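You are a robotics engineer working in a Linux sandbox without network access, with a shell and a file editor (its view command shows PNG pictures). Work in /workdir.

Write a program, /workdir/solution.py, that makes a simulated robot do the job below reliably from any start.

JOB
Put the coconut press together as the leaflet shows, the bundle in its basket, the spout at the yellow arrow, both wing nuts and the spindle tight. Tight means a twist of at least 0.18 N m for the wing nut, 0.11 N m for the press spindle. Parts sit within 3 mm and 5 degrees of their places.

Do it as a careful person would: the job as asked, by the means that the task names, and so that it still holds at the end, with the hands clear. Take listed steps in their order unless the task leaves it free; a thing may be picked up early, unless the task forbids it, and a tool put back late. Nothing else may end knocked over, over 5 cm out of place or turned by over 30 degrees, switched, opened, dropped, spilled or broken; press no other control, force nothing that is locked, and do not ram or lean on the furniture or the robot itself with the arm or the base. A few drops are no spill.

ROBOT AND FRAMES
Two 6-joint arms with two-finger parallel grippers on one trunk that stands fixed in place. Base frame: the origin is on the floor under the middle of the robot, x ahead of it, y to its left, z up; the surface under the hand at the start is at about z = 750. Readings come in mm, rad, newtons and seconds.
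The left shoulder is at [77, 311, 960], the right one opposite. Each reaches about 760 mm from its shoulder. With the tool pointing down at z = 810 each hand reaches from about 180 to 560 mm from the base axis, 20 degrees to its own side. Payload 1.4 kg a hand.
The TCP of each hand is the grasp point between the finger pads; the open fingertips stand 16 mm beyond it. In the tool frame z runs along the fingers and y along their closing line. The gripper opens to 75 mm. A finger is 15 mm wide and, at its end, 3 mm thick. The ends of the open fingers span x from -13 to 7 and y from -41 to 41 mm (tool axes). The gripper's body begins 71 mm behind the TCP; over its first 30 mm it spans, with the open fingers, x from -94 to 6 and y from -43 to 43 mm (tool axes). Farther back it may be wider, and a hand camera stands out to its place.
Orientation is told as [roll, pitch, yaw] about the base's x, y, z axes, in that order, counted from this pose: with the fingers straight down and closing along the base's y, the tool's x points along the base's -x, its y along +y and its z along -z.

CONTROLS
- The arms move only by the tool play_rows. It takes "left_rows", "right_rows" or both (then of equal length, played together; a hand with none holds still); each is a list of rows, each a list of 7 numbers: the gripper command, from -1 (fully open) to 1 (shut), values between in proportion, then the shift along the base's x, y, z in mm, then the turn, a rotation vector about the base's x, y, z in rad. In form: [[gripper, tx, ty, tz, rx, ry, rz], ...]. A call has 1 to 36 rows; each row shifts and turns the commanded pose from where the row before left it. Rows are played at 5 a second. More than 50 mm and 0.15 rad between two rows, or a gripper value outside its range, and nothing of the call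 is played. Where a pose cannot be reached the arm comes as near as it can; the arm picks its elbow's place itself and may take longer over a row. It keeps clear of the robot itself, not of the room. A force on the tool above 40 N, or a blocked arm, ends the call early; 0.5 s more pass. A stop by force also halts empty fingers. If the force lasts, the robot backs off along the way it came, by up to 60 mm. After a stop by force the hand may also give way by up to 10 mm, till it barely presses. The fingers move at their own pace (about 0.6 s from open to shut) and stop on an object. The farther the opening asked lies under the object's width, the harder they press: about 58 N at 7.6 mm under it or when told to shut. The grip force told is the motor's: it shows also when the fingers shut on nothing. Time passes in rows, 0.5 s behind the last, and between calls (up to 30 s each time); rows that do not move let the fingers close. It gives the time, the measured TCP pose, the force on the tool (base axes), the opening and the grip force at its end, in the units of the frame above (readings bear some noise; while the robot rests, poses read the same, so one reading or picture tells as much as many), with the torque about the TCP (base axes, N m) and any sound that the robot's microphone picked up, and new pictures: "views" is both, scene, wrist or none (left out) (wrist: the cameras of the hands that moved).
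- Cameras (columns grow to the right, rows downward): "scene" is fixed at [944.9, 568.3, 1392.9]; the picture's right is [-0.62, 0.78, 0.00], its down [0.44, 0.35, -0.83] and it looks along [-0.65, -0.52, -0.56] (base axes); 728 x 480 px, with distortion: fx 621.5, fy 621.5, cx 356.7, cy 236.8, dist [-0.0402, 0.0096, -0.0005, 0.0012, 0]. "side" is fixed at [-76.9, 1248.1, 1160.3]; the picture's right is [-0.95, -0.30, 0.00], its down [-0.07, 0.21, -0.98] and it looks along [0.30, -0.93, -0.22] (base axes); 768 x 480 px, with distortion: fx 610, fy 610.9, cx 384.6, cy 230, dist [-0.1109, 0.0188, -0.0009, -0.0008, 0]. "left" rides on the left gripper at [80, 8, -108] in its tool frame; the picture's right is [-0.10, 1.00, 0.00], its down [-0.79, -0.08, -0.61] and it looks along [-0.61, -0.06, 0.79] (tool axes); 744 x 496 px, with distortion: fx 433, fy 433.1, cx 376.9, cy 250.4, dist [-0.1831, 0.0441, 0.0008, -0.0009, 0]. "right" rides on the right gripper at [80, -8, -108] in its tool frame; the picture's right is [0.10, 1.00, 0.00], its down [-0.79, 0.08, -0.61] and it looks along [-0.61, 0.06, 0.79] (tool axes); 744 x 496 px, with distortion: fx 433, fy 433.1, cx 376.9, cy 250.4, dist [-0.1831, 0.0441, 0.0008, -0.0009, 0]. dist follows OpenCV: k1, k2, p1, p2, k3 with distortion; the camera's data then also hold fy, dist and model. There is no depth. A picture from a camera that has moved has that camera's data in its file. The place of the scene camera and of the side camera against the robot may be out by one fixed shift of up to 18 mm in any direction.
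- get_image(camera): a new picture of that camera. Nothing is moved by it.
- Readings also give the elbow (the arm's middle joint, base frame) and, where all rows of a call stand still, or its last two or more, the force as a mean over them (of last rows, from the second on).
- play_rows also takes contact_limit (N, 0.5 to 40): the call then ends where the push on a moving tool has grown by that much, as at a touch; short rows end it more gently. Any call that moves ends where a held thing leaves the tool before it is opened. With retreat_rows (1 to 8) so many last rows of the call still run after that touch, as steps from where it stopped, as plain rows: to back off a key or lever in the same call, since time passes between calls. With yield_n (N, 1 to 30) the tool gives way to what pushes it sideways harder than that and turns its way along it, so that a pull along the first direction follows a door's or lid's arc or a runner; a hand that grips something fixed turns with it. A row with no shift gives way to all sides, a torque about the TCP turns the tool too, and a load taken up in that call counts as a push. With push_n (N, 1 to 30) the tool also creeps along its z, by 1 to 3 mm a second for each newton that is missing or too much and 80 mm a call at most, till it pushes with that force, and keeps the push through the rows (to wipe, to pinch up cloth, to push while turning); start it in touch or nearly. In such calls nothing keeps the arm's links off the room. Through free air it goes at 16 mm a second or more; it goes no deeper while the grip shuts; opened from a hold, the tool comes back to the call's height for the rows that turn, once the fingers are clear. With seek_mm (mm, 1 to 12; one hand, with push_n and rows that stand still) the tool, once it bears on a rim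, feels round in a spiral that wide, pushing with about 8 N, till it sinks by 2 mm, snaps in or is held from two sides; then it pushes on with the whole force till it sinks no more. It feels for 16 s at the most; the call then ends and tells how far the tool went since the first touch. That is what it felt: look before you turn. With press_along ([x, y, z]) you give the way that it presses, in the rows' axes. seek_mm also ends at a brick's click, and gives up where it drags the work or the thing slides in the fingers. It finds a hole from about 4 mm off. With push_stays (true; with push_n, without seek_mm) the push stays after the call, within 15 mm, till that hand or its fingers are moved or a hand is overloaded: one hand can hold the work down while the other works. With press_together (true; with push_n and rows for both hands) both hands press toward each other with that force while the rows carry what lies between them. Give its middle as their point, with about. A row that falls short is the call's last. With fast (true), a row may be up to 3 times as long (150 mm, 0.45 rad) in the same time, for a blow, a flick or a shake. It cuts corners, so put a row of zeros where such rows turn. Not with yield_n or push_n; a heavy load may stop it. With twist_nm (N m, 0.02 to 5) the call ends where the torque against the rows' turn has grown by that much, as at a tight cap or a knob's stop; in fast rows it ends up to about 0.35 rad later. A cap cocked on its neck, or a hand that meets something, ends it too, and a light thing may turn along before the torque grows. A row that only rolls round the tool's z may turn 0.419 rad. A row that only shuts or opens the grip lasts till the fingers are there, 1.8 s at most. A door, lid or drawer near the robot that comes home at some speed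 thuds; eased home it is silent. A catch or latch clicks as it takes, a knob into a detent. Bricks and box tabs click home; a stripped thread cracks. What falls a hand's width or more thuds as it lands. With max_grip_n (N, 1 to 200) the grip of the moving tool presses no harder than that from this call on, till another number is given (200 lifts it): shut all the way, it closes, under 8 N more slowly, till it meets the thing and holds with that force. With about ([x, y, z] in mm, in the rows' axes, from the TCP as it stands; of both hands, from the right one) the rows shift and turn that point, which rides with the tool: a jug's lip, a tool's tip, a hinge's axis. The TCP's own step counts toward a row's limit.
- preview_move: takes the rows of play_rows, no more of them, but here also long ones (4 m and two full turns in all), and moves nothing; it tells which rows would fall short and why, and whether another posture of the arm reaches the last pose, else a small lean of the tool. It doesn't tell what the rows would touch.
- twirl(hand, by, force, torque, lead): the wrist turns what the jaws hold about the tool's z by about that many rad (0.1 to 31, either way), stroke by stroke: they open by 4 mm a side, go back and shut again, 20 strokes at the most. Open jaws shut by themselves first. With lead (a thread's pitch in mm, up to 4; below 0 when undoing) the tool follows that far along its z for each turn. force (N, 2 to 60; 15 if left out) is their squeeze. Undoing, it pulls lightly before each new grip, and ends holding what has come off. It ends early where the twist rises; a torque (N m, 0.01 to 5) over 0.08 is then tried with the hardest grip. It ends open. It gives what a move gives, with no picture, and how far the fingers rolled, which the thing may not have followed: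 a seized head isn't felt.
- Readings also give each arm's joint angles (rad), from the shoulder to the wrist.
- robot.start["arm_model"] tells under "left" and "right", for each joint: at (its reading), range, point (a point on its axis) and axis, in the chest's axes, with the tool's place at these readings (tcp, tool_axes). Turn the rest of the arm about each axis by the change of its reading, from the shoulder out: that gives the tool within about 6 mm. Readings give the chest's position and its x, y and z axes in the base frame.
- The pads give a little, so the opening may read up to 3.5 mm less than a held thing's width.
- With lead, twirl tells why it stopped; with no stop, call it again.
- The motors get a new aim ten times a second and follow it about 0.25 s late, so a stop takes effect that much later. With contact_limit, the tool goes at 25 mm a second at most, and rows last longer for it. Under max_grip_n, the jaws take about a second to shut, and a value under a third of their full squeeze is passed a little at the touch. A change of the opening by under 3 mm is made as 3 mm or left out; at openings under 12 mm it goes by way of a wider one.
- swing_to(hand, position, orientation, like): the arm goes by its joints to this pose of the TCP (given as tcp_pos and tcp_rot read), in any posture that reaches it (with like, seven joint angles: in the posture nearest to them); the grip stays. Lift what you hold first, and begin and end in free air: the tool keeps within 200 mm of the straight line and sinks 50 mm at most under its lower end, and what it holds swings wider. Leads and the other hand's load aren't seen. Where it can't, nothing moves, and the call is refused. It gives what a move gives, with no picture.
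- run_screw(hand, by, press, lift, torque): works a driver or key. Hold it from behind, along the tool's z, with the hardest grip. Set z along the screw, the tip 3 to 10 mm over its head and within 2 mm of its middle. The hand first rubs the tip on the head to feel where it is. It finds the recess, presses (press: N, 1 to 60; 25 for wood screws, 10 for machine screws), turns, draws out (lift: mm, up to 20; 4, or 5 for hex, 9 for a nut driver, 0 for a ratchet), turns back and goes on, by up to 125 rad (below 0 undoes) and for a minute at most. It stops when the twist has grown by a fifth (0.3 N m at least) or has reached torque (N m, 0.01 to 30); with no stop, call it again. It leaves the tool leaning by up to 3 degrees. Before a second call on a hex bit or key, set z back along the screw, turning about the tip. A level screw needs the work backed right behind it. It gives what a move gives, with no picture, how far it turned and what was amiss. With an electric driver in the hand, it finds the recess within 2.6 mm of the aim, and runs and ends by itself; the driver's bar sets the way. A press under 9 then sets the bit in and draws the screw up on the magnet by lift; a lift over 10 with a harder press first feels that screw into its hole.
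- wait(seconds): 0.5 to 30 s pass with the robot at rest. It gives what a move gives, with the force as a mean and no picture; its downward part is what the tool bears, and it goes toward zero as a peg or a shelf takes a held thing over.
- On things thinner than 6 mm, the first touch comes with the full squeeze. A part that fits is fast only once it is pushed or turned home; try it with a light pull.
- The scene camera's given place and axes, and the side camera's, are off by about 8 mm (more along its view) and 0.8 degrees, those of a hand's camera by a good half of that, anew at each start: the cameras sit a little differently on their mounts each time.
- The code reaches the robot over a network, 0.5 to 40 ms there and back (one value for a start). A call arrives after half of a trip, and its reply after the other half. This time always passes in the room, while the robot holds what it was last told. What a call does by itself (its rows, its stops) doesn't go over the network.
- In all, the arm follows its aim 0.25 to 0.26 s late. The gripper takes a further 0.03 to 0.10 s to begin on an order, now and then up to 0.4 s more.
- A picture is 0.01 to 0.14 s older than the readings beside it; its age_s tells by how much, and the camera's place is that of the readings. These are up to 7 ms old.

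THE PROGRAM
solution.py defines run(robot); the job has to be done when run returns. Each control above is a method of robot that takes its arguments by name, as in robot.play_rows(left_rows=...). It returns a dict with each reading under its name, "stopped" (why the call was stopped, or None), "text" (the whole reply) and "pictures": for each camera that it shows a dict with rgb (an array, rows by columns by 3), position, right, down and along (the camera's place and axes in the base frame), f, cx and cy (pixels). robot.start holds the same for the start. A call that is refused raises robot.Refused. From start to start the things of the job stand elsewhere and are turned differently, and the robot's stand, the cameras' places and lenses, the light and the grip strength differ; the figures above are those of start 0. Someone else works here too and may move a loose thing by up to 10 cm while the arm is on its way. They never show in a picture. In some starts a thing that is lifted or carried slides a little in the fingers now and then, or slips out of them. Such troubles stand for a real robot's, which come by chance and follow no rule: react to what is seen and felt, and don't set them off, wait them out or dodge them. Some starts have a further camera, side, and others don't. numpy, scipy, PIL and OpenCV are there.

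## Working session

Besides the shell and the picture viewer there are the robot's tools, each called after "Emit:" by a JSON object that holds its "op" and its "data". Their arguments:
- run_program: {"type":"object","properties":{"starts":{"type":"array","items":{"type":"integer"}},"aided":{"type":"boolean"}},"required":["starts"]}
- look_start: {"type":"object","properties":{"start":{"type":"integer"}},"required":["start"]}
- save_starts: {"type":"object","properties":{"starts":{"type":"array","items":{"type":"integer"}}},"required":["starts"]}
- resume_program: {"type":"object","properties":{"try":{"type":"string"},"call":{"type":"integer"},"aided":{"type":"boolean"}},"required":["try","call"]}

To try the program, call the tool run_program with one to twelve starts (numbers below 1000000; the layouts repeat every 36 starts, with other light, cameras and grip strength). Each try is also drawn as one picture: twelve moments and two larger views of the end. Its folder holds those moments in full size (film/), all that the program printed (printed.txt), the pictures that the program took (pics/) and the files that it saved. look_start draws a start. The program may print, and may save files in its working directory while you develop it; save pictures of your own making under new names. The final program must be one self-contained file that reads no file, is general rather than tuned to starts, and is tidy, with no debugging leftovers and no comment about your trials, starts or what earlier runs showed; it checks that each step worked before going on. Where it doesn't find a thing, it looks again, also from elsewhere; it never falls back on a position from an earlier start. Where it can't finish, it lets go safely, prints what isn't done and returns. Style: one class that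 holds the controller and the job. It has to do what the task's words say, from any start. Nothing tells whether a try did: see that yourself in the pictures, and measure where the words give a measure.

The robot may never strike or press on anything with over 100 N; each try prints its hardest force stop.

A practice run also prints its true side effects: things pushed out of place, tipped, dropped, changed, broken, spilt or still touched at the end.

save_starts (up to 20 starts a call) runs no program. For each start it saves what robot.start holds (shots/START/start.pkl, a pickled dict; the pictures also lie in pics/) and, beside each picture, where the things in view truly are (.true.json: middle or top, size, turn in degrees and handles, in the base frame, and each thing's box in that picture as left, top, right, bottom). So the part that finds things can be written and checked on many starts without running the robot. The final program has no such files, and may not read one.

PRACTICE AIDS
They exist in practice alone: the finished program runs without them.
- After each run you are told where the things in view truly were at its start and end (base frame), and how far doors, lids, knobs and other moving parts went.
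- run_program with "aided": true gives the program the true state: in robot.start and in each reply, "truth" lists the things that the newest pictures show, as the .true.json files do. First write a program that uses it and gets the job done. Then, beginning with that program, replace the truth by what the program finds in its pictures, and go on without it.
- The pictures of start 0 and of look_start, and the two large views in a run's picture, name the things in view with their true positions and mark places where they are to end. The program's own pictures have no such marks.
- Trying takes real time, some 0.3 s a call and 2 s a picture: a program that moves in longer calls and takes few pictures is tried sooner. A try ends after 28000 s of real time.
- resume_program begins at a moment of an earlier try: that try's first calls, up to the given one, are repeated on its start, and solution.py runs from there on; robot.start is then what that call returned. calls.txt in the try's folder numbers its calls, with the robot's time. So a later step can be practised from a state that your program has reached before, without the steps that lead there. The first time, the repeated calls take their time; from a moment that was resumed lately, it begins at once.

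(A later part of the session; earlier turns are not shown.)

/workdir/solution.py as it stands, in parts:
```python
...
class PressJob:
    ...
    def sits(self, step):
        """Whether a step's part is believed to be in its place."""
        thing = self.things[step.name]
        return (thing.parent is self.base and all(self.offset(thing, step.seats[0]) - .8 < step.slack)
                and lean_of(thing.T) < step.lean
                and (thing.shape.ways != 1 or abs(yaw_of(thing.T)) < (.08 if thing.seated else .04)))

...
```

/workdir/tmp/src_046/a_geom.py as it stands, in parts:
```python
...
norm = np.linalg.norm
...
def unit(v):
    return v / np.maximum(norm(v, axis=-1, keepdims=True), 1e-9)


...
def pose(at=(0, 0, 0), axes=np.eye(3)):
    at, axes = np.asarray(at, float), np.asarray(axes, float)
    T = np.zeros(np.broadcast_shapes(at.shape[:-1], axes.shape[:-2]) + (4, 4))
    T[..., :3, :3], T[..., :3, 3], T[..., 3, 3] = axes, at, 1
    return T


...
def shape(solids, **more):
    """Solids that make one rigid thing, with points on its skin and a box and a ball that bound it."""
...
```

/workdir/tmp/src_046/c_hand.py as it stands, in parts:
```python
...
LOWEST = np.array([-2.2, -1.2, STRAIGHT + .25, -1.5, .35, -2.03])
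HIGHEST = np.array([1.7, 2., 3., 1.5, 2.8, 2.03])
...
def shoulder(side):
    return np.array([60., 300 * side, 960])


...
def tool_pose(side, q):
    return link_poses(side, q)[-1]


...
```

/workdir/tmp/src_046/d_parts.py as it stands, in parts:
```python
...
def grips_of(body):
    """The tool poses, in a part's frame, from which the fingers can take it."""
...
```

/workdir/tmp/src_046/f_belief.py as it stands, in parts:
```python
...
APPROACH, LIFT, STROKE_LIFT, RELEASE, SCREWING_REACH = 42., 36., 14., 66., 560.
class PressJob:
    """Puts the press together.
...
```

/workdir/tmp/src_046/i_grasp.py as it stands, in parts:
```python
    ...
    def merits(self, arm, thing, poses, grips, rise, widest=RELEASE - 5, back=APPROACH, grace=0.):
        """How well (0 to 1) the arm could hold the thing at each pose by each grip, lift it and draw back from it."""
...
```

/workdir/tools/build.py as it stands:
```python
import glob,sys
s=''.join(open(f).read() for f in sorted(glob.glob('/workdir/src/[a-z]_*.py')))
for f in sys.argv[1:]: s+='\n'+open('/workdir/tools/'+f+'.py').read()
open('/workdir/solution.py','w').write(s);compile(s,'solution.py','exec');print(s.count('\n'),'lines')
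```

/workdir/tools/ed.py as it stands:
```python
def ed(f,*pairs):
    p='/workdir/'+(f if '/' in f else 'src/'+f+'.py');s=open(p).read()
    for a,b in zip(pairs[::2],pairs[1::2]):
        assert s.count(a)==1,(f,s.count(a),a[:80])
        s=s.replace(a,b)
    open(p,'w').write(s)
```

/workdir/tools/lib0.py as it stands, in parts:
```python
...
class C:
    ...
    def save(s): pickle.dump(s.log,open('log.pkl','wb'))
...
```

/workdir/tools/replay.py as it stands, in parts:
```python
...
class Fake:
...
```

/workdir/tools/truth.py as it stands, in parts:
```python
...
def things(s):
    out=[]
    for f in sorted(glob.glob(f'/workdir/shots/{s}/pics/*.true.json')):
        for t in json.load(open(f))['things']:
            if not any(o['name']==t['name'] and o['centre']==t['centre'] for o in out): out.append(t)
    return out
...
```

Emit:
{"op": "run_program", "data": {"starts": [156,157,158,159,160,161,162,163,164,165,166,167]}}

```text
start 156: the program ran to its end; ended at 1281 s after 722 calls; force stops 0; side effects: none; picture: runs/046_start156/film.png
truly, at the start (base frame, mm): press base middle [298.0, -60.0, 830.0], turned -136.0 degrees; spouted drip pan middle [426.0, 250.0, 770.0], turned -153.0 degrees; punched press basket middle [279.0, 206.0, 795.0], turned -83.0 degrees; grated coconut bundle middle [234.0, 367.0, 784.0], turned -89.0 degrees; pressing plate middle [361.0, 364.0, 783.0], turned -83.0 degrees; spacer tube middle [423.0, -288.0, 815.0], turned -93.0 degrees; spacer tube middle [420.0, -348.0, 815.0], turned -93.0 degrees; cross beam middle [281.0, -250.0, 770.0], turned -15.0 degrees; wing nut middle [206.0, -351.0, 770.0], turned -122.0 degrees; wing nut middle [232.0, -506.0, 766.0], turned 76.0 degrees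; press spindle middle [411.0, -385.0, 769.0], turned -91.0 degrees; coconut press parts board middle [356.0, 280.0, 754.0], turned -83.0 degrees; coconut press parts board middle [329.0, -367.0, 769.0], turned -93.0 degrees; coconut press leaflet middle [644.0, -126.0, 883.0], turned -97.0 degrees; narrow steel tray middle [360.0, 783.0, 761.0], turned -90.0 degrees
truly, at the end (base frame, mm): press base middle [297.0, -60.0, 830.0], turned -136.0 degrees; spouted drip pan middle [289.0, -51.0, 777.0], turned -137.0 degrees; punched press basket middle [298.0, -59.0, 806.0], turned -151.0 degrees; grated coconut bundle middle [298.0, -61.0, 800.0], turned 103.0 degrees; pressing plate middle [298.0, -60.0, 851.0], turned -130.0 degrees; spacer tube middle [237.0, -119.0, 822.0], turned -148.0 degrees; spacer tube middle [359.0, -2.0, 822.0], turned -105.0 degrees; cross beam middle [298.0, -60.0, 891.0], turned 44.0 degrees; wing nut middle [236.0, -119.0, 909.0], turned 54.0 degrees; wing nut middle [359.0, -2.0, 909.0], turned 174.0 degrees; press spindle middle [298.0, -60.0, 919.0], turned 44.0 degrees; coconut press parts board middle [329.0, -367.0, 769.0], turned -93.0 degrees; coconut press parts board middle [356.0, 281.0, 754.0], turned -83.0 degrees
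The press is together and tight.

start 157: the program ran to its end; ended at 1433 s after 848 calls; force stops 0; side effects: none; picture: runs/046_start157/film.png
truly, at the start (base frame, mm): press base middle [441.0, 58.0, 830.0], turned -37.0 degrees; spouted drip pan middle [436.0, 320.0, 770.0], turned -159.0 degrees; punched press basket middle [222.0, 237.0, 793.0], turned -164.0 degrees; grated coconut bundle middle [234.0, 434.0, 784.0], turned -171.0 degrees; pressing plate middle [384.0, 440.0, 783.0], turned -89.0 degrees; spacer tube middle [470.0, -167.0, 815.0], turned -95.0 degrees; spacer tube middle [465.0, -226.0, 815.0], turned -95.0 degrees; cross beam middle [358.0, -242.0, 770.0], turned -95.0 degrees; wing nut middle [247.0, -196.0, 770.0], turned -47.0 degrees; wing nut middle [268.0, -353.0, 770.0], turned 29.0 degrees; press spindle middle [525.0, -383.0, 766.0], turned -155.0 degrees; coconut press parts board middle [370.0, 357.0, 754.0], turned -89.0 degrees; coconut press parts board middle [373.0, -243.0, 769.0], turned -95.0 degrees; coconut press leaflet middle [697.0, 0.0, 883.0], turned -86.0 degrees
truly, at the end (base frame, mm): press base middle [441.0, 58.0, 830.0], turned -37.0 degrees; spouted drip pan middle [435.0, 49.0, 777.0], turned -36.0 degrees; punched press basket middle [443.0, 59.0, 806.0], turned -40.0 degrees; grated coconut bundle middle [441.0, 58.0, 800.0], turned -104.0 degrees; pressing plate middle [441.0, 59.0, 851.0], turned -153.0 degrees; spacer tube middle [373.0, 110.0, 822.0], turned -33.0 degrees; spacer tube middle [510.0, 7.0, 822.0], turned -153.0 degrees; cross beam middle [441.0, 59.0, 891.0], turned -37.0 degrees; wing nut middle [373.0, 109.0, 909.0], turned -27.0 degrees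; wing nut middle [509.0, 7.0, 909.0], turned 140.0 degrees; press spindle middle [441.0, 59.0, 919.0], turned 144.0 degrees; coconut press parts board middle [370.0, 357.0, 754.0], turned -89.0 degrees; coconut press parts board middle [373.0, -244.0, 769.0], turned -95.0 degrees
The press is together and tight.

start 158: the program ran to its end; ended at 1350 s after 806 calls; force stops 0; side effects: none; picture: runs/046_start158/film.png
truly, at the start (base frame, mm): press base middle [358.0, 46.0, 830.0], turned -36.0 degrees; spouted drip pan middle [436.0, 305.0, 770.0], turned -17.0 degrees; punched press basket middle [239.0, 259.0, 795.0], turned -89.0 degrees; grated coconut bundle middle [276.0, 480.0, 784.0], turned 121.0 degrees; pressing plate middle [405.0, 474.0, 783.0], turned 100.0 degrees; spacer tube middle [456.0, -197.0, 815.0], turned -87.0 degrees; spacer tube middle [459.0, -256.0, 815.0], turned -87.0 degrees; cross beam middle [356.0, -287.0, 770.0], turned -87.0 degrees; wing nut middle [414.0, -309.0, 770.0], turned -21.0 degrees; wing nut middle [258.0, -395.0, 770.0], turned 88.0 degrees; press spindle middle [517.0, -373.0, 768.0], turned -14.0 degrees; coconut press parts board middle [371.0, -286.0, 769.0], turned -87.0 degrees; coconut press parts board middle [363.0, 346.0, 754.0], turned -90.0 degrees; coconut press leaflet middle [695.0, 35.0, 883.0], turned -92.0 degrees
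truly, at the end (base frame, mm): press base middle [358.0, 46.0, 830.0], turned -36.0 degrees; spouted drip pan middle [350.0, 37.0, 777.0], turned -37.0 degrees; punched press basket middle [358.0, 47.0, 806.0], turned -34.0 degrees; grated coconut bundle middle [359.0, 48.0, 800.0], turned 56.0 degrees; pressing plate middle [358.0, 46.0, 851.0], turned -125.0 degrees; spacer tube middle [290.0, 97.0, 822.0], turned -68.0 degrees; spacer tube middle [427.0, -4.0, 822.0], turned -120.0 degrees; cross beam middle [358.0, 46.0, 891.0], turned -36.0 degrees; wing nut middle [427.0, -4.0, 909.0], turned -125.0 degrees; wing nut middle [290.0, 97.0, 909.0], turned -116.0 degrees; press spindle middle [358.0, 46.0, 919.0], turned 114.0 degrees; coconut press parts board middle [363.0, 346.0, 754.0], turned -90.0 degrees; coconut press parts board middle [371.0, -286.0, 769.0], turned -87.0 degrees
The press is together and tight.

start 159: the program ran to its end; ended at 1396 s after 808 calls; force stops 0; side effects: none; picture: runs/046_start159/film.png
truly, at the start (base frame, mm): press base middle [444.0, 123.0, 830.0], turned -5.0 degrees; spouted drip pan middle [572.0, 325.0, 770.0], turned -164.0 degrees; punched press basket middle [389.0, 376.0, 795.0], turned 54.0 degrees; grated coconut bundle middle [387.0, 525.0, 781.0], turned -122.0 degrees; pressing plate middle [529.0, 448.0, 783.0], turned -94.0 degrees; spacer tube middle [541.0, -80.0, 815.0], turned -92.0 degrees; spacer tube middle [538.0, -140.0, 815.0], turned -92.0 degrees; cross beam middle [432.0, -161.0, 770.0], turned -92.0 degrees; wing nut middle [313.0, -126.0, 770.0], turned 75.0 degrees; wing nut middle [377.0, -158.0, 770.0], turned 51.0 degrees; press spindle middle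 [554.0, -290.0, 768.0], turned 9.0 degrees; coconut press parts board middle [509.0, 367.0, 754.0], turned -94.0 degrees; coconut press parts board middle [447.0, -161.0, 769.0], turned -92.0 degrees
truly, at the end (base frame, mm): press base middle [444.0, 123.0, 830.0], turned -5.0 degrees; spouted drip pan middle [443.0, 111.0, 777.0], turned -5.0 degrees; punched press basket middle [444.0, 123.0, 806.0], turned 1.0 degrees; grated coconut bundle middle [445.0, 124.0, 800.0], turned -157.0 degrees; pressing plate middle [443.0, 123.0, 851.0], turned -136.0 degrees; spacer tube middle [529.0, 115.0, 822.0], turned -127.0 degrees; spacer tube middle [360.0, 131.0, 822.0], turned -121.0 degrees; cross beam middle [444.0, 124.0, 891.0], turned -5.0 degrees; wing nut middle [359.0, 131.0, 909.0], turned 126.0 degrees; wing nut middle [529.0, 115.0, 909.0], turned 60.0 degrees; press spindle middle [444.0, 124.0, 919.0], turned 144.0 degrees; coconut press parts board middle [509.0, 367.0, 754.0], turned -94.0 degrees; coconut press parts board middle [447.0, -161.0, 769.0], turned -92.0 degrees
The press is together and tight.

start 160: the program ran to its end; ended at 379 s after 196 calls; force stops 0; side effects: none; picture: runs/046_start160/film.png
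truly, at the start (base frame, mm): press base middle [402.0, -311.0, 830.0], turned 141.0 degrees; spouted drip pan middle [629.0, -136.0, 770.0], turned 155.0 degrees; punched press basket middle [455.0, -59.0, 795.0], turned -117.0 degrees; grated coconut bundle middle [576.0, 147.0, 781.0], turned 6.0 degrees; pressing plate middle [726.0, 29.0, 782.0], turned -38.0 degrees; spacer tube middle [312.0, -469.0, 815.0], turned -133.0 degrees; spacer tube middle [271.0, -512.0, 815.0], turned -133.0 degrees; cross beam middle [120.0, -608.0, 767.0], turned -42.0 degrees; wing nut middle [202.0, -505.0, 770.0], turned -84.0 degrees; wing nut middle [14.0, -476.0, 770.0], turned -71.0 degrees; press spindle middle [202.0, -578.0, 799.0], turned -43.0 degrees; coconut press parts board middle [188.0, -468.0, 769.0], turned -133.0 degrees; coconut press leaflet middle [562.0, -548.0, 883.0], turned -141.0 degrees
truly, at the end (base frame, mm): press base middle [402.0, -311.0, 830.0], turned 141.0 degrees; spouted drip pan middle [410.0, -302.0, 777.0], turned 141.0 degrees; punched press basket middle [402.0, -313.0, 806.0], turned -92.0 degrees; grated coconut bundle middle [402.0, -310.0, 800.0], turned -164.0 degrees; pressing plate middle [788.0, 64.0, 775.0], turned -67.0 degrees; spacer tube middle [312.0, -469.0, 815.0], turned -133.0 degrees; spacer tube middle [271.0, -512.0, 815.0], turned -133.0 degrees; cross beam middle [120.0, -608.0, 767.0], turned -42.0 degrees; wing nut middle [202.0, -505.0, 770.0], turned -84.0 degrees; wing nut middle [14.0, -476.0, 770.0], turned -71.0 degrees; press spindle middle [202.0, -578.0, 799.0], turned -43.0 degrees; coconut press parts board middle [188.0, -468.0, 769.0], turned -133.0 degrees; coconut press leaflet middle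 [562.0, -548.0, 883.0], turned -141.0 degrees
Stopped because the plate does not go into its place.
Not done: plate, first tube, second tube, beam, first nut, second nut, spindle.

start 161: the program ran to its end; ended at 1501 s after 786 calls; force stops 0; side effects: none; picture: runs/046_start161/film.png
truly, at the start (base frame, mm): press base middle [326.0, 103.0, 830.0], turned -74.0 degrees; spouted drip pan middle [515.0, 291.0, 770.0], turned 180.0 degrees; punched press basket middle [236.0, 320.0, 795.0], turned -107.0 degrees; grated coconut bundle middle [275.0, 493.0, 784.0], turned -156.0 degrees; pressing plate middle [431.0, 465.0, 783.0], turned -84.0 degrees; spacer tube middle [476.0, -106.0, 815.0], turned -94.0 degrees; spacer tube middle [472.0, -166.0, 815.0], turned -94.0 degrees; cross beam middle [407.0, -281.0, 770.0], turned 85.0 degrees; wing nut middle [328.0, -179.0, 770.0], turned 60.0 degrees; wing nut middle [297.0, -275.0, 770.0], turned 26.0 degrees; press spindle middle [529.0, -213.0, 767.0], turned -85.0 degrees; coconut press parts board middle [375.0, 387.0, 754.0], turned -90.0 degrees; coconut press parts board middle [380.0, -184.0, 769.0], turned -94.0 degrees
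truly, at the end (base frame, mm): press base middle [326.0, 103.0, 830.0], turned -74.0 degrees; spouted drip pan middle [313.0, 99.0, 777.0], turned -73.0 degrees; punched press basket middle [324.0, 104.0, 806.0], turned -84.0 degrees; grated coconut bundle middle [326.0, 104.0, 800.0], turned 102.0 degrees; pressing plate middle [325.0, 104.0, 851.0], turned 123.0 degrees; spacer tube middle [350.0, 22.0, 822.0], turned -39.0 degrees; spacer tube middle [302.0, 184.0, 822.0], turned 127.0 degrees; cross beam middle [325.0, 102.0, 891.0], turned 106.0 degrees; wing nut middle [350.0, 22.0, 909.0], turned 176.0 degrees; wing nut middle [302.0, 185.0, 909.0], turned 84.0 degrees; press spindle middle [325.0, 102.0, 919.0], turned 77.0 degrees; coconut press parts board middle [375.0, 387.0, 754.0], turned -90.0 degrees; coconut press parts board middle [380.0, -184.0, 769.0], turned -94.0 degrees
The press is together and tight.

start 162: the program ran to its end; ended at 1378 s after 813 calls; force stops 0; side effects: none; picture: runs/046_start162/film.png
truly, at the start (base frame, mm): press base middle [465.0, 44.0, 830.0], turned 0.0 degrees; spouted drip pan middle [587.0, 244.0, 770.0], turned 0.0 degrees; punched press basket middle [368.0, 271.0, 795.0], turned 66.0 degrees; grated coconut bundle middle [320.0, 441.0, 781.0], turned 27.0 degrees; pressing plate middle [505.0, 456.0, 783.0], turned -96.0 degrees; spacer tube middle [582.0, -221.0, 815.0], turned -94.0 degrees; spacer tube middle [577.0, -281.0, 815.0], turned -94.0 degrees; cross beam middle [441.0, -230.0, 770.0], turned 176.0 degrees; wing nut middle [372.0, -174.0, 770.0], turned 23.0 degrees; wing nut middle [412.0, -362.0, 770.0], turned -132.0 degrees; press spindle middle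 [501.0, -395.0, 769.0], turned 72.0 degrees; coconut press parts board middle [482.0, 376.0, 754.0], turned -96.0 degrees; coconut press parts board middle [486.0, -299.0, 769.0], turned -94.0 degrees
truly, at the end (base frame, mm): press base middle [465.0, 44.0, 830.0], turned 0.0 degrees; spouted drip pan middle [465.0, 31.0, 777.0], turned 0.0 degrees; punched press basket middle [464.0, 44.0, 806.0], turned -176.0 degrees; grated coconut bundle middle [463.0, 44.0, 800.0], turned -82.0 degrees; pressing plate middle [464.0, 45.0, 851.0], turned -89.0 degrees; spacer tube middle [380.0, 45.0, 822.0], turned -133.0 degrees; spacer tube middle [550.0, 44.0, 822.0], turned -99.0 degrees; cross beam middle [465.0, 44.0, 891.0], turned 180.0 degrees; wing nut middle [380.0, 44.0, 909.0], turned 69.0 degrees; wing nut middle [550.0, 44.0, 909.0], turned -83.0 degrees; press spindle middle [465.0, 44.0, 919.0], turned 120.0 degrees; coconut press parts board middle [482.0, 376.0, 754.0], turned -96.0 degrees; coconut press parts board middle [486.0, -299.0, 769.0], turned -94.0 degrees
The press is together and tight.

start 163: the program ran to its end; ended at 1673 s after 1007 calls; force stops 0; side effects: none; picture: runs/046_start163/film.png
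truly, at the start (base frame, mm): press base middle [541.0, -59.0, 830.0], turned -176.0 degrees; spouted drip pan middle [551.0, 248.0, 770.0], turned -154.0 degrees; punched press basket middle [356.0, 127.0, 793.0], turned -15.0 degrees; grated coconut bundle middle [365.0, 297.0, 784.0], turned -30.0 degrees; pressing plate middle [489.0, 362.0, 783.0], turned -84.0 degrees; spacer tube middle [577.0, -283.0, 815.0], turned -101.0 degrees; spacer tube middle [566.0, -342.0, 815.0], turned -101.0 degrees; cross beam middle [480.0, -494.0, 769.0], turned -178.0 degrees; wing nut middle [348.0, -255.0, 770.0], turned -8.0 degrees; wing nut middle [354.0, -392.0, 770.0], turned 101.0 degrees; press spindle middle [451.0, -390.0, 769.0], turned -19.0 degrees; coconut press parts board middle [473.0, -349.0, 769.0], turned -101.0 degrees; coconut press parts board middle [482.0, 279.0, 754.0], turned -84.0 degrees
truly, at the end (base frame, mm): press base middle [491.0, -71.0, 830.0], turned -165.0 degrees; spouted drip pan middle [488.0, -59.0, 777.0], turned -166.0 degrees; punched press basket middle [491.0, -71.0, 806.0], turned 11.0 degrees; grated coconut bundle middle [491.0, -73.0, 800.0], turned -19.0 degrees; pressing plate middle [491.0, -73.0, 851.0], turned -73.0 degrees; spacer tube middle [574.0, -49.0, 822.0], turned -138.0 degrees; spacer tube middle [409.0, -93.0, 822.0], turned -101.0 degrees; cross beam middle [491.0, -71.0, 891.0], turned -165.0 degrees; wing nut middle [573.0, -50.0, 909.0], turned -67.0 degrees; wing nut middle [409.0, -93.0, 909.0], turned 83.0 degrees; press spindle middle [491.0, -71.0, 919.0], turned 135.0 degrees; coconut press parts board middle [473.0, -349.0, 769.0], turned -101.0 degrees; coconut press parts board middle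 [482.0, 279.0, 754.0], turned -84.0 degrees
The press is together and tight.

start 164: the program ran to its end; ended at 1463 s after 855 calls; force stops 0; side effects: none; picture: runs/046_start164/film.png
truly, at the start (base frame, mm): press base middle [475.0, 87.0, 830.0], turned -90.0 degrees; spouted drip pan middle [530.0, 292.0, 770.0], turned -88.0 degrees; punched press basket middle [285.0, 355.0, 795.0], turned -115.0 degrees; grated coconut bundle middle [324.0, 508.0, 784.0], turned 13.0 degrees; pressing plate middle [463.0, 523.0, 783.0], turned 20.0 degrees; spacer tube middle [521.0, -148.0, 815.0], turned -92.0 degrees; spacer tube middle [519.0, -208.0, 815.0], turned -92.0 degrees; cross beam middle [419.0, -155.0, 770.0], turned -87.0 degrees; wing nut middle [255.0, -137.0, 760.0], turned -105.0 degrees; wing nut middle [354.0, -306.0, 770.0], turned -135.0 degrees; press spindle middle [598.0, -262.0, 761.0], turned -176.0 degrees; coconut press parts board middle [425.0, 403.0, 754.0], turned -87.0 degrees; coconut press parts board middle [428.0, -229.0, 769.0], turned -92.0 degrees
truly, at the end (base frame, mm): press base middle [475.0, 87.0, 830.0], turned -90.0 degrees; spouted drip pan middle [462.0, 87.0, 777.0], turned -90.0 degrees; punched press basket middle [474.0, 88.0, 806.0], turned -95.0 degrees; grated coconut bundle middle [473.0, 87.0, 800.0], turned 84.0 degrees; pressing plate middle [475.0, 88.0, 851.0], turned 70.0 degrees; spacer tube middle [476.0, 172.0, 822.0], turned -70.0 degrees; spacer tube middle [476.0, 2.0, 822.0], turned -71.0 degrees; cross beam middle [475.0, 88.0, 891.0], turned -89.0 degrees; wing nut middle [475.0, 172.0, 909.0], turned -19.0 degrees; wing nut middle [475.0, 2.0,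 909.0], turned -115.0 degrees; press spindle middle [475.0, 88.0, 919.0], turned 120.0 degrees; coconut press parts board middle [425.0, 403.0, 754.0], turned -87.0 degrees; coconut press parts board middle [428.0, -229.0, 769.0], turned -92.0 degrees
The press is together and tight.

start 165: the program ran to its end; ended at 1673 s after 996 calls; force stops 0; side effects: none; picture: runs/046_start165/film.png
truly, at the start (base frame, mm): press base middle [477.0, 37.0, 830.0], turned -11.0 degrees; spouted drip pan middle [541.0, 225.0, 770.0], turned -101.0 degrees; punched press basket middle [360.0, 208.0, 793.0], turned 73.0 degrees; grated coconut bundle middle [350.0, 380.0, 784.0], turned -133.0 degrees; pressing plate middle [575.0, 477.0, 782.0], turned -35.0 degrees; spacer tube middle [555.0, -190.0, 815.0], turned -90.0 degrees; spacer tube middle [554.0, -250.0, 815.0], turned -90.0 degrees; cross beam middle [509.0, -212.0, 770.0], turned 92.0 degrees; wing nut middle [350.0, -256.0, 770.0], turned -29.0 degrees; wing nut middle [354.0, -400.0, 770.0], turned -82.0 degrees; press spindle middle [599.0, -345.0, 769.0], turned -7.0 degrees; coconut press parts board middle [490.0, 335.0, 754.0], turned -93.0 degrees; coconut press parts board middle [464.0, -275.0, 769.0], turned -90.0 degrees
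truly, at the end (base frame, mm): press base middle [477.0, 37.0, 830.0], turned -11.0 degrees; spouted drip pan middle [474.0, 26.0, 777.0], turned -12.0 degrees; punched press basket middle [477.0, 38.0, 806.0], turned -148.0 degrees; grated coconut bundle middle [476.0, 37.0, 800.0], turned -151.0 degrees; pressing plate middle [477.0, 37.0, 851.0], turned -66.0 degrees; spacer tube middle [561.0, 20.0, 822.0], turned -4.0 degrees; spacer tube middle [395.0, 54.0, 822.0], turned -92.0 degrees; cross beam middle [477.0, 37.0, 891.0], turned -11.0 degrees; wing nut middle [394.0, 54.0, 909.0], turned -91.0 degrees; wing nut middle [561.0, 20.0, 909.0], turned -62.0 degrees; press spindle middle [477.0, 37.0, 919.0], turned 168.0 degrees; coconut press parts board middle [490.0, 335.0, 754.0], turned -93.0 degrees; coconut press parts board middle [464.0, -275.0, 769.0], turned -90.0 degrees
The press is together and tight.

start 166: the program ran to its end; ended at 1475 s after 868 calls; force stops 0; side effects: none; picture: runs/046_start166/film.png
truly, at the start (base frame, mm): press base middle [474.0, -164.0, 830.0], turned 11.0 degrees; spouted drip pan middle [578.0, 60.0, 770.0], turned -73.0 degrees; punched press basket middle [391.0, 101.0, 795.0], turned -101.0 degrees; grated coconut bundle middle [366.0, 285.0, 784.0], turned 170.0 degrees; pressing plate middle [595.0, 243.0, 783.0], turned -8.0 degrees; spacer tube middle [556.0, -350.0, 815.0], turned -88.0 degrees; spacer tube middle [558.0, -410.0, 815.0], turned -88.0 degrees; cross beam middle [488.0, -447.0, 770.0], turned -90.0 degrees; wing nut middle [362.0, -360.0, 770.0], turned -178.0 degrees; wing nut middle [413.0, -462.0, 770.0], turned -89.0 degrees; press spindle middle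 [650.0, -467.0, 764.0], turned -130.0 degrees; coconut press parts board middle [469.0, -438.0, 769.0], turned -88.0 degrees; coconut press parts board middle [486.0, 148.0, 754.0], turned -101.0 degrees
truly, at the end (base frame, mm): press base middle [474.0, -164.0, 830.0], turned 11.0 degrees; spouted drip pan middle [476.0, -177.0, 777.0], turned 12.0 degrees; punched press basket middle [474.0, -165.0, 806.0], turned -79.0 degrees; grated coconut bundle middle [474.0, -165.0, 800.0], turned -179.0 degrees; pressing plate middle [475.0, -166.0, 851.0], turned -47.0 degrees; spacer tube middle [558.0, -147.0, 822.0], turned -110.0 degrees; spacer tube middle [392.0, -181.0, 822.0], turned 38.0 degrees; cross beam middle [474.0, -164.0, 891.0], turned 11.0 degrees; wing nut middle [391.0, -181.0, 909.0], turned 21.0 degrees; wing nut middle [558.0, -148.0, 909.0], turned -101.0 degrees; press spindle middle [474.0, -164.0, 919.0], turned 42.0 degrees; coconut press parts board middle [469.0, -438.0, 769.0], turned -88.0 degrees; coconut press parts board middle [486.0, 148.0, 754.0], turned -101.0 degrees
The press is together and tight.

start 167: the program ran to its end; ended at 1485 s after 891 calls; force stops 0; side effects: none; picture: runs/046_start167/film.png
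truly, at the start (base frame, mm): press base middle [537.0, 10.0, 830.0], turned 176.0 degrees; spouted drip pan middle [517.0, 231.0, 770.0], turned -163.0 degrees; punched press basket middle [340.0, 263.0, 795.0], turned -68.0 degrees; grated coconut bundle middle [362.0, 453.0, 784.0], turned 135.0 degrees; pressing plate middle [487.0, 465.0, 782.0], turned 54.0 degrees; spacer tube middle [565.0, -177.0, 815.0], turned -90.0 degrees; spacer tube middle [565.0, -237.0, 815.0], turned -90.0 degrees; cross beam middle [395.0, -400.0, 770.0], turned 7.0 degrees; wing nut middle [361.0, -114.0, 765.0], turned -120.0 degrees; wing nut middle [348.0, -259.0, 770.0], turned -141.0 degrees; press spindle middle [558.0, -360.0, 769.0], turned 67.0 degrees; coconut press parts board middle [476.0, 321.0, 754.0], turned -93.0 degrees; coconut press parts board middle [475.0, -262.0, 769.0], turned -90.0 degrees
truly, at the end (base frame, mm): press base middle [472.0, 11.0, 830.0], turned 170.0 degrees; spouted drip pan middle [474.0, 24.0, 777.0], turned 170.0 degrees; punched press basket middle [471.0, 12.0, 806.0], turned -19.0 degrees; grated coconut bundle middle [470.0, 12.0, 800.0], turned 154.0 degrees; pressing plate middle [472.0, 11.0, 851.0], turned -29.0 degrees; spacer tube middle [556.0, -3.0, 822.0], turned -142.0 degrees; spacer tube middle [389.0, 26.0, 822.0], turned -153.0 degrees; cross beam middle [472.0, 12.0, 891.0], turned -10.0 degrees; wing nut middle [556.0, -3.0, 909.0], turned 179.0 degrees; wing nut middle [389.0, 26.0, 909.0], turned 1.0 degrees; press spindle middle [472.0, 12.0, 919.0], turned 141.0 degrees; coconut press parts board middle [476.0, 321.0, 754.0], turned -93.0 degrees; coconut press parts board middle [475.0, -262.0, 769.0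], turned -90.0 degrees
The press is together and tight.
```

```bash
cd /workdir; ls runs/046_start160/film; python3 - <<'E'
from PIL import Image, ImageDraw
import glob,json
f=sorted([x for x in glob.glob('runs/046_start160/pics/*.png') if '/000_' not in x],key=lambda f:int(f.split('/')[-1].split('_')[0]))
calls=[l.split() for l in open('runs/046_start160/calls.txt') if 'get_image' in l]
print(len(f),len(calls))
sel=list(zip(f,calls))[-30:-10]
W,H=372,248
out=Image.new('RGB',(W*5,H*4))
for i,(x,c) in enumerate(sel):
    im=Image.open(x).convert('RGB').resize((W,H)); ImageDraw.Draw(im).text((4,4),x.split('/')[-1]+' call '+c[0]+' t'+c[1],fill='red')
    out.paste(im,((i%5)*W,(i//5)*H))
out.save('tmp/s160_plate.png')
E
```

```text
00_0s.png
01_25s.png
02_41s.png
03_68s.png
04_86s.png
05_108s.png
06_136s.png
07_167s.png
08_208s.png
09_276s.png
10_335s.png
11_379s.png
82 82
```

View /workdir/tmp/s160_plate.png

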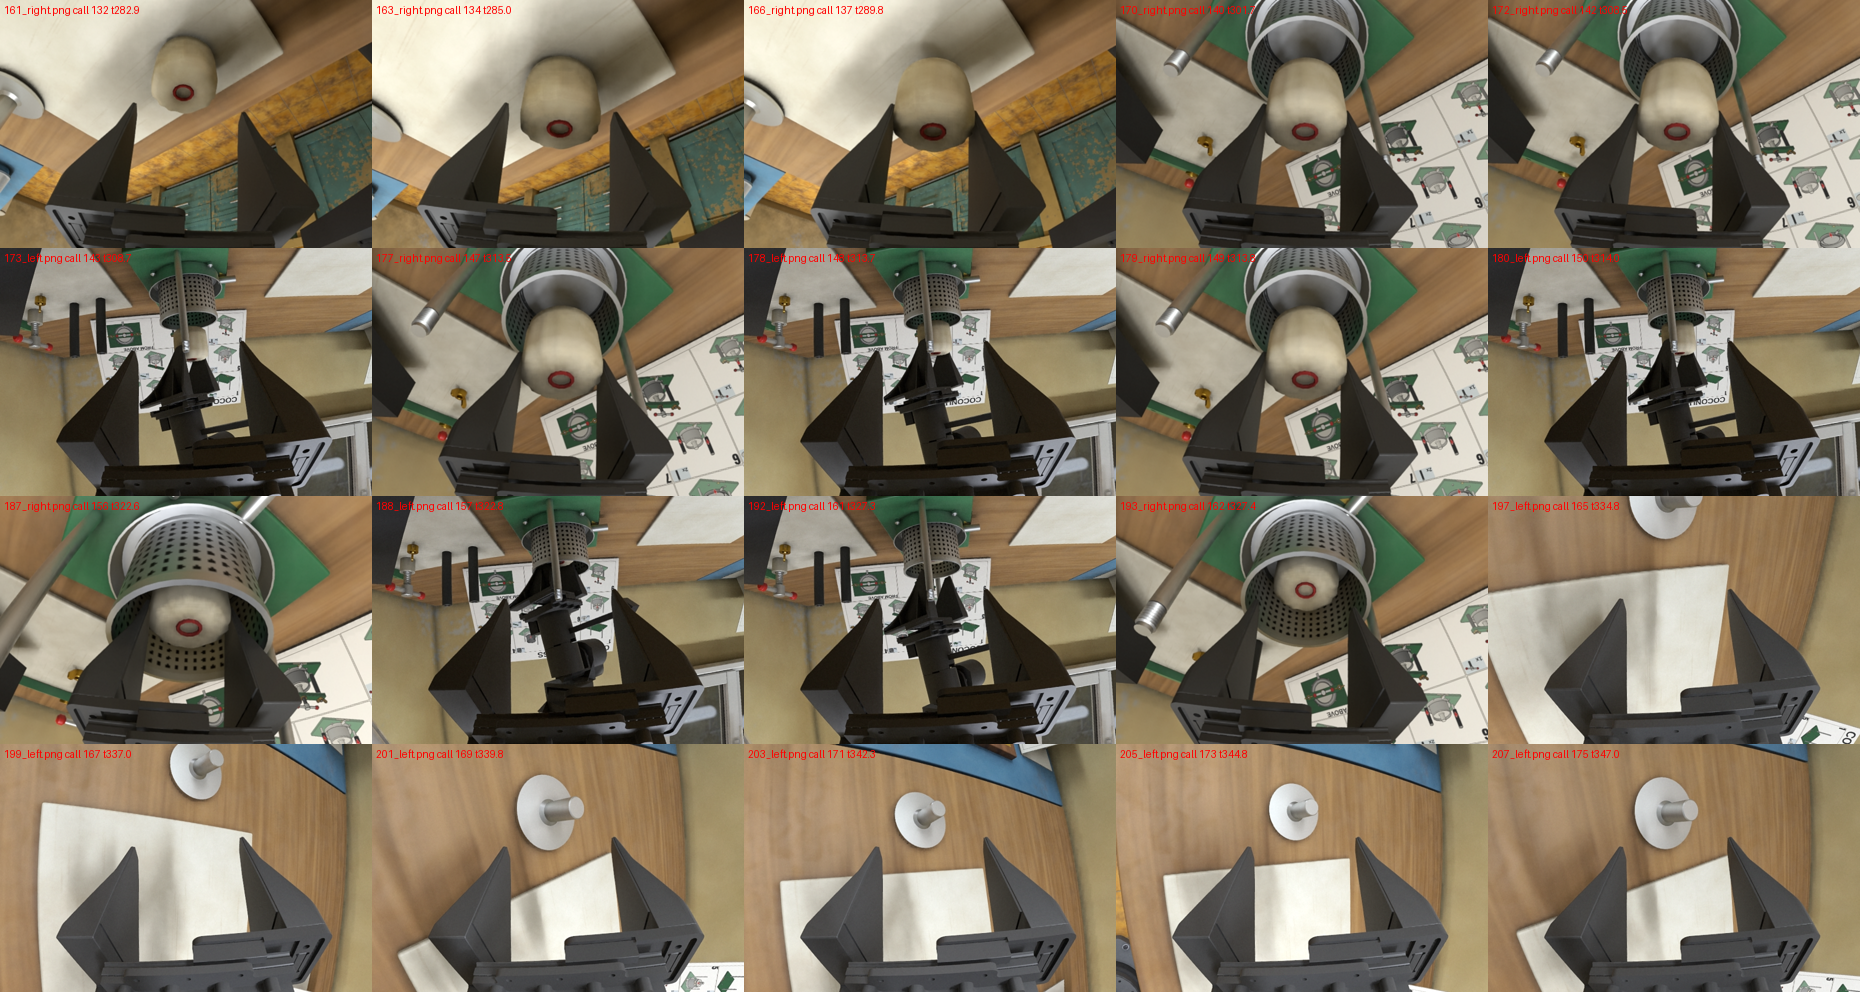

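```bash
cd /workdir; sed -n 1,125p src/c_hand.py; cd tools; cat > reach.py <<'E'
from replay import *
j=PressJob(Fake(16));j.bounds=[]
q=np.random.default_rng(0).uniform(LOWEST,HIGHEST,(2000000,6))*[0,1,1,1,0,0]+[0,0,0,0,np.pi/2,0]
P=tool_pose(1,q)[:,:3,3];m=np.abs(P[:,2]-795)<8;r=norm((P-shoulder(1))[:,:2],axis=1);print('max TCP reach at z 795',r[m].max(),q[m][r[m].argmax()])
for n in ('pan','basket','bundle','plate','beam','first nut','spindle'):
    t=j.things[n];o=[]
    for d in range(700,830,10):
        T=pose(shoulder(1)*[1,1,0]+d*unit(np.array([711.,-247,0]))+750*Z)@t.shape.rests[0]
        g=grips_of(t.shape);o.append('%d:%.2f'%(d,(g.worth*j.merits(j.left,t,T[None],g,LIFT,75,grace=2.5)[0]).max()))
    print(n,*o)
E
python3 reach.py
```

```text
# ---------------------------------------------------------------- the hand

FINGER_FRONT = [(6.6, 24.94, -61.4), (6.6, 24.85, -54.4), (6.6, 8.52, -15.4), (6.6, 6.76, -9.4), (6.6, 5.07, .6),
                (6.6, 3.67, 8.6), (6.6, 2.3, 15.1)]
FINGER_BACK = [(-2.6, 0, 15.6), (-7.8, -.15, 10.6), (-17.1, 0, .6), (-44.3, 1.8, -29.4), (-52.2, 2.4, -37.4)]
FINGER_END = [(6.1, 2.2, 15.1), (6.1, .6, 15.1)]
FINGER_CUTS = [(16, -3, 2.8), (-15, -31.5, 8.6), (-38, -53, 18.4), (-54, -94, 25.3), (-71, -94, 25.3)]  # z, back, thick


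def finger(side):
    cuts = [[(x, side * y, z) for x in (7, back) for y in (0, thick)] for z, back, thick in FINGER_CUTS]
    return shape([hull(a + b, 'black') for a, b in zip(cuts, cuts[1:])])


FINGERS = {side: finger(side) for side in (1, -1)}
PALM = shape([block((-94, 7), (-44, 44), (-90, -62), 'black'), block((-92, -60), (-17, 17), (-114, -90), 'black'),
              drum(30, -200, -90, 'black', at=pose([-44, 0, 0]))])


def hand_bodies(tool, opening):
    return [(tool, PALM)] + [(tool @ pose([0, side * opening / 2, 0]), FINGERS[side]) for side in (1, -1)]


def finger_edges(view, mount, opening):
    """The outlines of a hand's fingers in its own camera, with their rates for a step of the camera's mount."""
    lines = np.array([pair for chain in (FINGER_FRONT, FINGER_BACK, FINGER_END) for pair in zip(chain, chain[1:])])
    points, tangents = along_lines(lines + [0, opening / 2, 0], 1.5)
    points, tangents = np.vstack([points, points * [1, -1, 1]]), np.vstack([-tangents, tangents * [1, -1, 1]])
    edges = project_edges(view, mount, pose(mount[:3, 3]), points - mount[:3, 3], tangents)
    edges.rates = -edges.rates
    edges.paint = np.full(len(points), 'black')
    edges.outline = edges.weight = edges.trust = np.ones(len(points))
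    return subset(edges, in_picture(view, edges.pixels) & (edges.pixels[:, 1] < .85 * view.size[1]))


def hand_balls(opening):
    """Middles (tool frame) and radii of balls that cover the hand with its camera and wrist, with a margin."""
    cuts = between(FINGER_CUTS, [0, .2, .45, .7, 1, 1.4, 1.8, 2.3, 2.7])
    balls = [(x, side * (opening / 2 + y), z, (16 - z) / 16) for z, back, thick in cuts for side in (1, -1)
             for x in np.linspace(7, back, 2 + int(-back / 13)) for y in (0, thick)]
    balls += [(x, y, -73, 21) for x in (-4, -30, -56, -82) for y in np.linspace(-1, 1, 5) * max(32, opening / 2 + 12)]
    balls += [(-44, 0, z, 37) for z in (-105, -135, -166, -195)] + [(x, 0, -118, 16) for x in (5, 25, 45, 65)]
    balls = np.array(balls + [(89, 0, -120, 32)], float)
    return balls[:, :3], balls[:, 3]


# ---------------------------------------------------------------- the arm

DOWN = np.diag([-1., 1., -1.])
UPPER_ARM, FOREARM, WRIST_LINK, WRIST_TO_TCP = 264., np.array([245., 0, 60]), 74.05, np.array([-43.95, 0, -166.3])
STRAIGHT = np.arctan2(FOREARM[2], FOREARM[0])
LOWEST = np.array([-2.2, -1.2, STRAIGHT + .25, -1.5, .35, -2.03])
HIGHEST = np.array([1.7, 2., 3., 1.5, 2.8, 2.03])
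FRICTION = np.array([3., 9., 8., 5., 6.5, 5.5]) / 1000  # rad by which each joint trails its aim
STIFFNESS = np.array([80., 80., 80., 40., 12., 10.])  # N m per rad
LINK_MASSES = [(1, 1.47, (0, 0, 132)), (2, .98, (122, 0, 30)), (3, .47, (50, 0, -44)), (4, .4, (0, 0, 0)),
               (5, .55, (-3, 0, -85))]
LINK_SHAPES = {1: shape([drum(40, -30, 300, 'black')]), 2: shape([block((0, 280), (-36, 36), (20, 95), 'black')]),
               3: shape([block((0, 95), (-32, 32), (-106, 30), 'black')])}
LINK_BALLS = {2: [(x, 0, 60) for x in (0, 60, 120, 180, 245)], 3: [(62, 0, -74), (55, 0, -15)]}
LINK_RADIUS = 55.
CAMERA = shape([ball(22, (89, 0, -120), 'black'), block((-20, 80), (-10, 10), (-126, -110), 'black')])
HAND_SPACE = shape([block((-115, 125), (-75, 75), (-230, -40), 'black')])
TRUNK = shape([block((-60, 162), (-432, 432), (790, 862), 'black'), drum(45, 860, 1700, 'black', at=pose([-25, 0, 0]))]
              + [drum(52, 860, 1000, 'black', at=pose([60, y, 0])) for y in (300, -300)])


def shoulder(side):
    return np.array([60., 300 * side, 960])


def joint_axes(side):
    return np.array([-side * Z, Y, Y, Y, side * X, side * Z])


def link_poses(side, q):
    """The frames behind the six joints and that of the tool, for one posture or many."""
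    q = np.asarray(q) - np.array([0, 0, 1, 1, 1, 0]) * np.pi / 2
    places = [shoulder(side), 20 * X, UPPER_ARM * Z, FOREARM, -WRIST_LINK * Z, 0 * Z]
    frames = [np.eye(4)]
    for joint, (place, axis) in enumerate(zip(places, joint_axes(side))):
        frames.append(frames[-1] @ pose(place, turn(q[..., joint, None] * axis)))
    return frames[1:] + [frames[-1] @ pose(WRIST_TO_TCP, DOWN)]


def tool_pose(side, q):
    return link_poses(side, q)[-1]


def posture(side, T):
    """The joint angles for tool poses; beyond reach, the elbow is given as overstretched."""
    axes = T[..., :3, :3] @ DOWN
    wrist = T[..., :3, 3] - axes @ WRIST_TO_TCP - shoulder(side)
    bearing = np.arctan2(wrist[..., 1], wrist[..., 0])
    c, s = np.cos(bearing)[..., None], np.sin(bearing)[..., None]
    ahead, across = c * axes[..., 0, :] + s * axes[..., 1, :], c * axes[..., 1, :] - s * axes[..., 0, :]
    pitch = np.arctan2(ahead[..., 2], axes[..., 2, 2])
    x = np.hypot(wrist[..., 0], wrist[..., 1]) - 20 + WRIST_LINK * np.sin(pitch)
    z = wrist[..., 2] + WRIST_LINK * np.cos(pitch)
    fore = norm(FOREARM)
    elbow = np.arccos(np.clip((x * x + z * z - UPPER_ARM ** 2 - fore ** 2) / (2 * UPPER_ARM * fore), -1, 1))
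    lean = np.arctan2(x, z) - np.arctan2(fore * np.sin(elbow), UPPER_ARM + fore * np.cos(elbow))
    return np.stack([-side * bearing, lean, elbow + STRAIGHT, pitch - lean - elbow - STRAIGHT + np.pi,
                     np.pi / 2 - side * np.arcsin(np.clip(across[..., 2], -1, 1)),
                     side * np.arctan2(across[..., 0], across[..., 1])], -1)


def leeway(q):
    """How far (rad) a posture is from the nearest joint limit."""
    return np.minimum(q - LOWEST, HIGHEST - q).min(-1)


def arm_statics(side, q):
    """The step of the tool per turn of each joint (a row each), and the torque (N m) of the arm's weight on it."""
    frames = np.stack(link_poses(side, q), -3)
    joints, tcp = frames[..., :6, :3, 3], frames[..., 6:, :3, 3]
    axes = np.einsum('...jab,jb->...ja', frames[..., :6, :3, :3], joint_axes(side))
    torque = sum((np.arange(6) <= link) * np.cross(axes, frames[..., [link], :3, :] @ [*at, 1] - joints)[..., 2] * mass
                 for link, mass, at in LINK_MASSES)
    return np.concatenate([np.cross(axes, tcp - joints), axes], -1), torque * -9.81e-3


def told_tool(reply, hand):
    return pose(reply[hand + '_tcp_pos'], Rotation.from_euler('xyz', reply[hand + '_tcp_rot']).as_matrix() @ DOWN)
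max TCP reach at z 795 759.4397057106255 [ 0.    1.64  0.5  -0.51  1.57  0.  ]
pan 700:0.63 710:0.39 720:0.10 730:0.00 740:0.00 750:0.00 760:0.00 770:0.00 780:0.00 790:0.00 800:0.00 810:0.00 820:0.00
basket 700:0.00 710:0.00 720:0.00 730:0.00 740:0.00 750:0.00 760:0.00 770:0.00 780:0.00 790:0.00 800:0.00 810:0.00 820:0.00
bundle 700:0.35 710:0.37 720:0.20 730:0.00 740:0.00 750:0.00 760:0.00 770:0.00 780:0.00 790:0.00 800:0.00 810:0.00 820:0.00
plate 700:0.27 710:0.28 720:0.21 730:0.00 740:0.00 750:0.00 760:0.00 770:0.00 780:0.00 790:0.00 800:0.00 810:0.00 820:0.00
beam 700:0.00 710:0.00 720:0.00 730:0.00 740:0.00 750:0.00 760:0.00 770:0.00 780:0.00 790:0.00 800:0.00 810:0.00 820:0.00
first nut 700:0.00 710:0.00 720:0.00 730:0.00 740:0.00 750:0.00 760:0.00 770:0.00 780:0.00 790:0.00 800:0.00 810:0.00 820:0.00
spindle 700:0.00 710:0.00 720:0.00 730:0.00 740:0.00 750:0.00 760:0.00 770:0.00 780:0.00 790:0.00 800:0.00 810:0.00 820:0.00
```

```bash
cd /workdir/tools; PYTHONPATH=. python3 - <<'E'
from ed import ed
ed('l_job',"""raise RuntimeError(f'the {thing.name} does not ' + ('get tight' if self.sits(step) else 'go into its place'))""",
"""raise RuntimeError(f'the {thing.name} could not be ' + ('tightened' if self.sits(step) else 'put in its place'))""")
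E
python3 build.py; cd ..; awk 'length>120' solution.py | wc -l; md5sum solution.py; cp solution.py tmp/solution_047.py; rm -rf tmp/src_047; cp -r src tmp/src_047; grep -n "open(\|pickle\|imwrite\|imread\|print(" solution.py
```

```text
1926 lines
0
973b9488f0062b3d7ff0cca6db3268df  solution.py
1919:            print(f'Stopped because {trouble}.')
1921:        print('Not done: ' + ', '.join(undone) + '.' if undone else 'The press is together and tight.')
```

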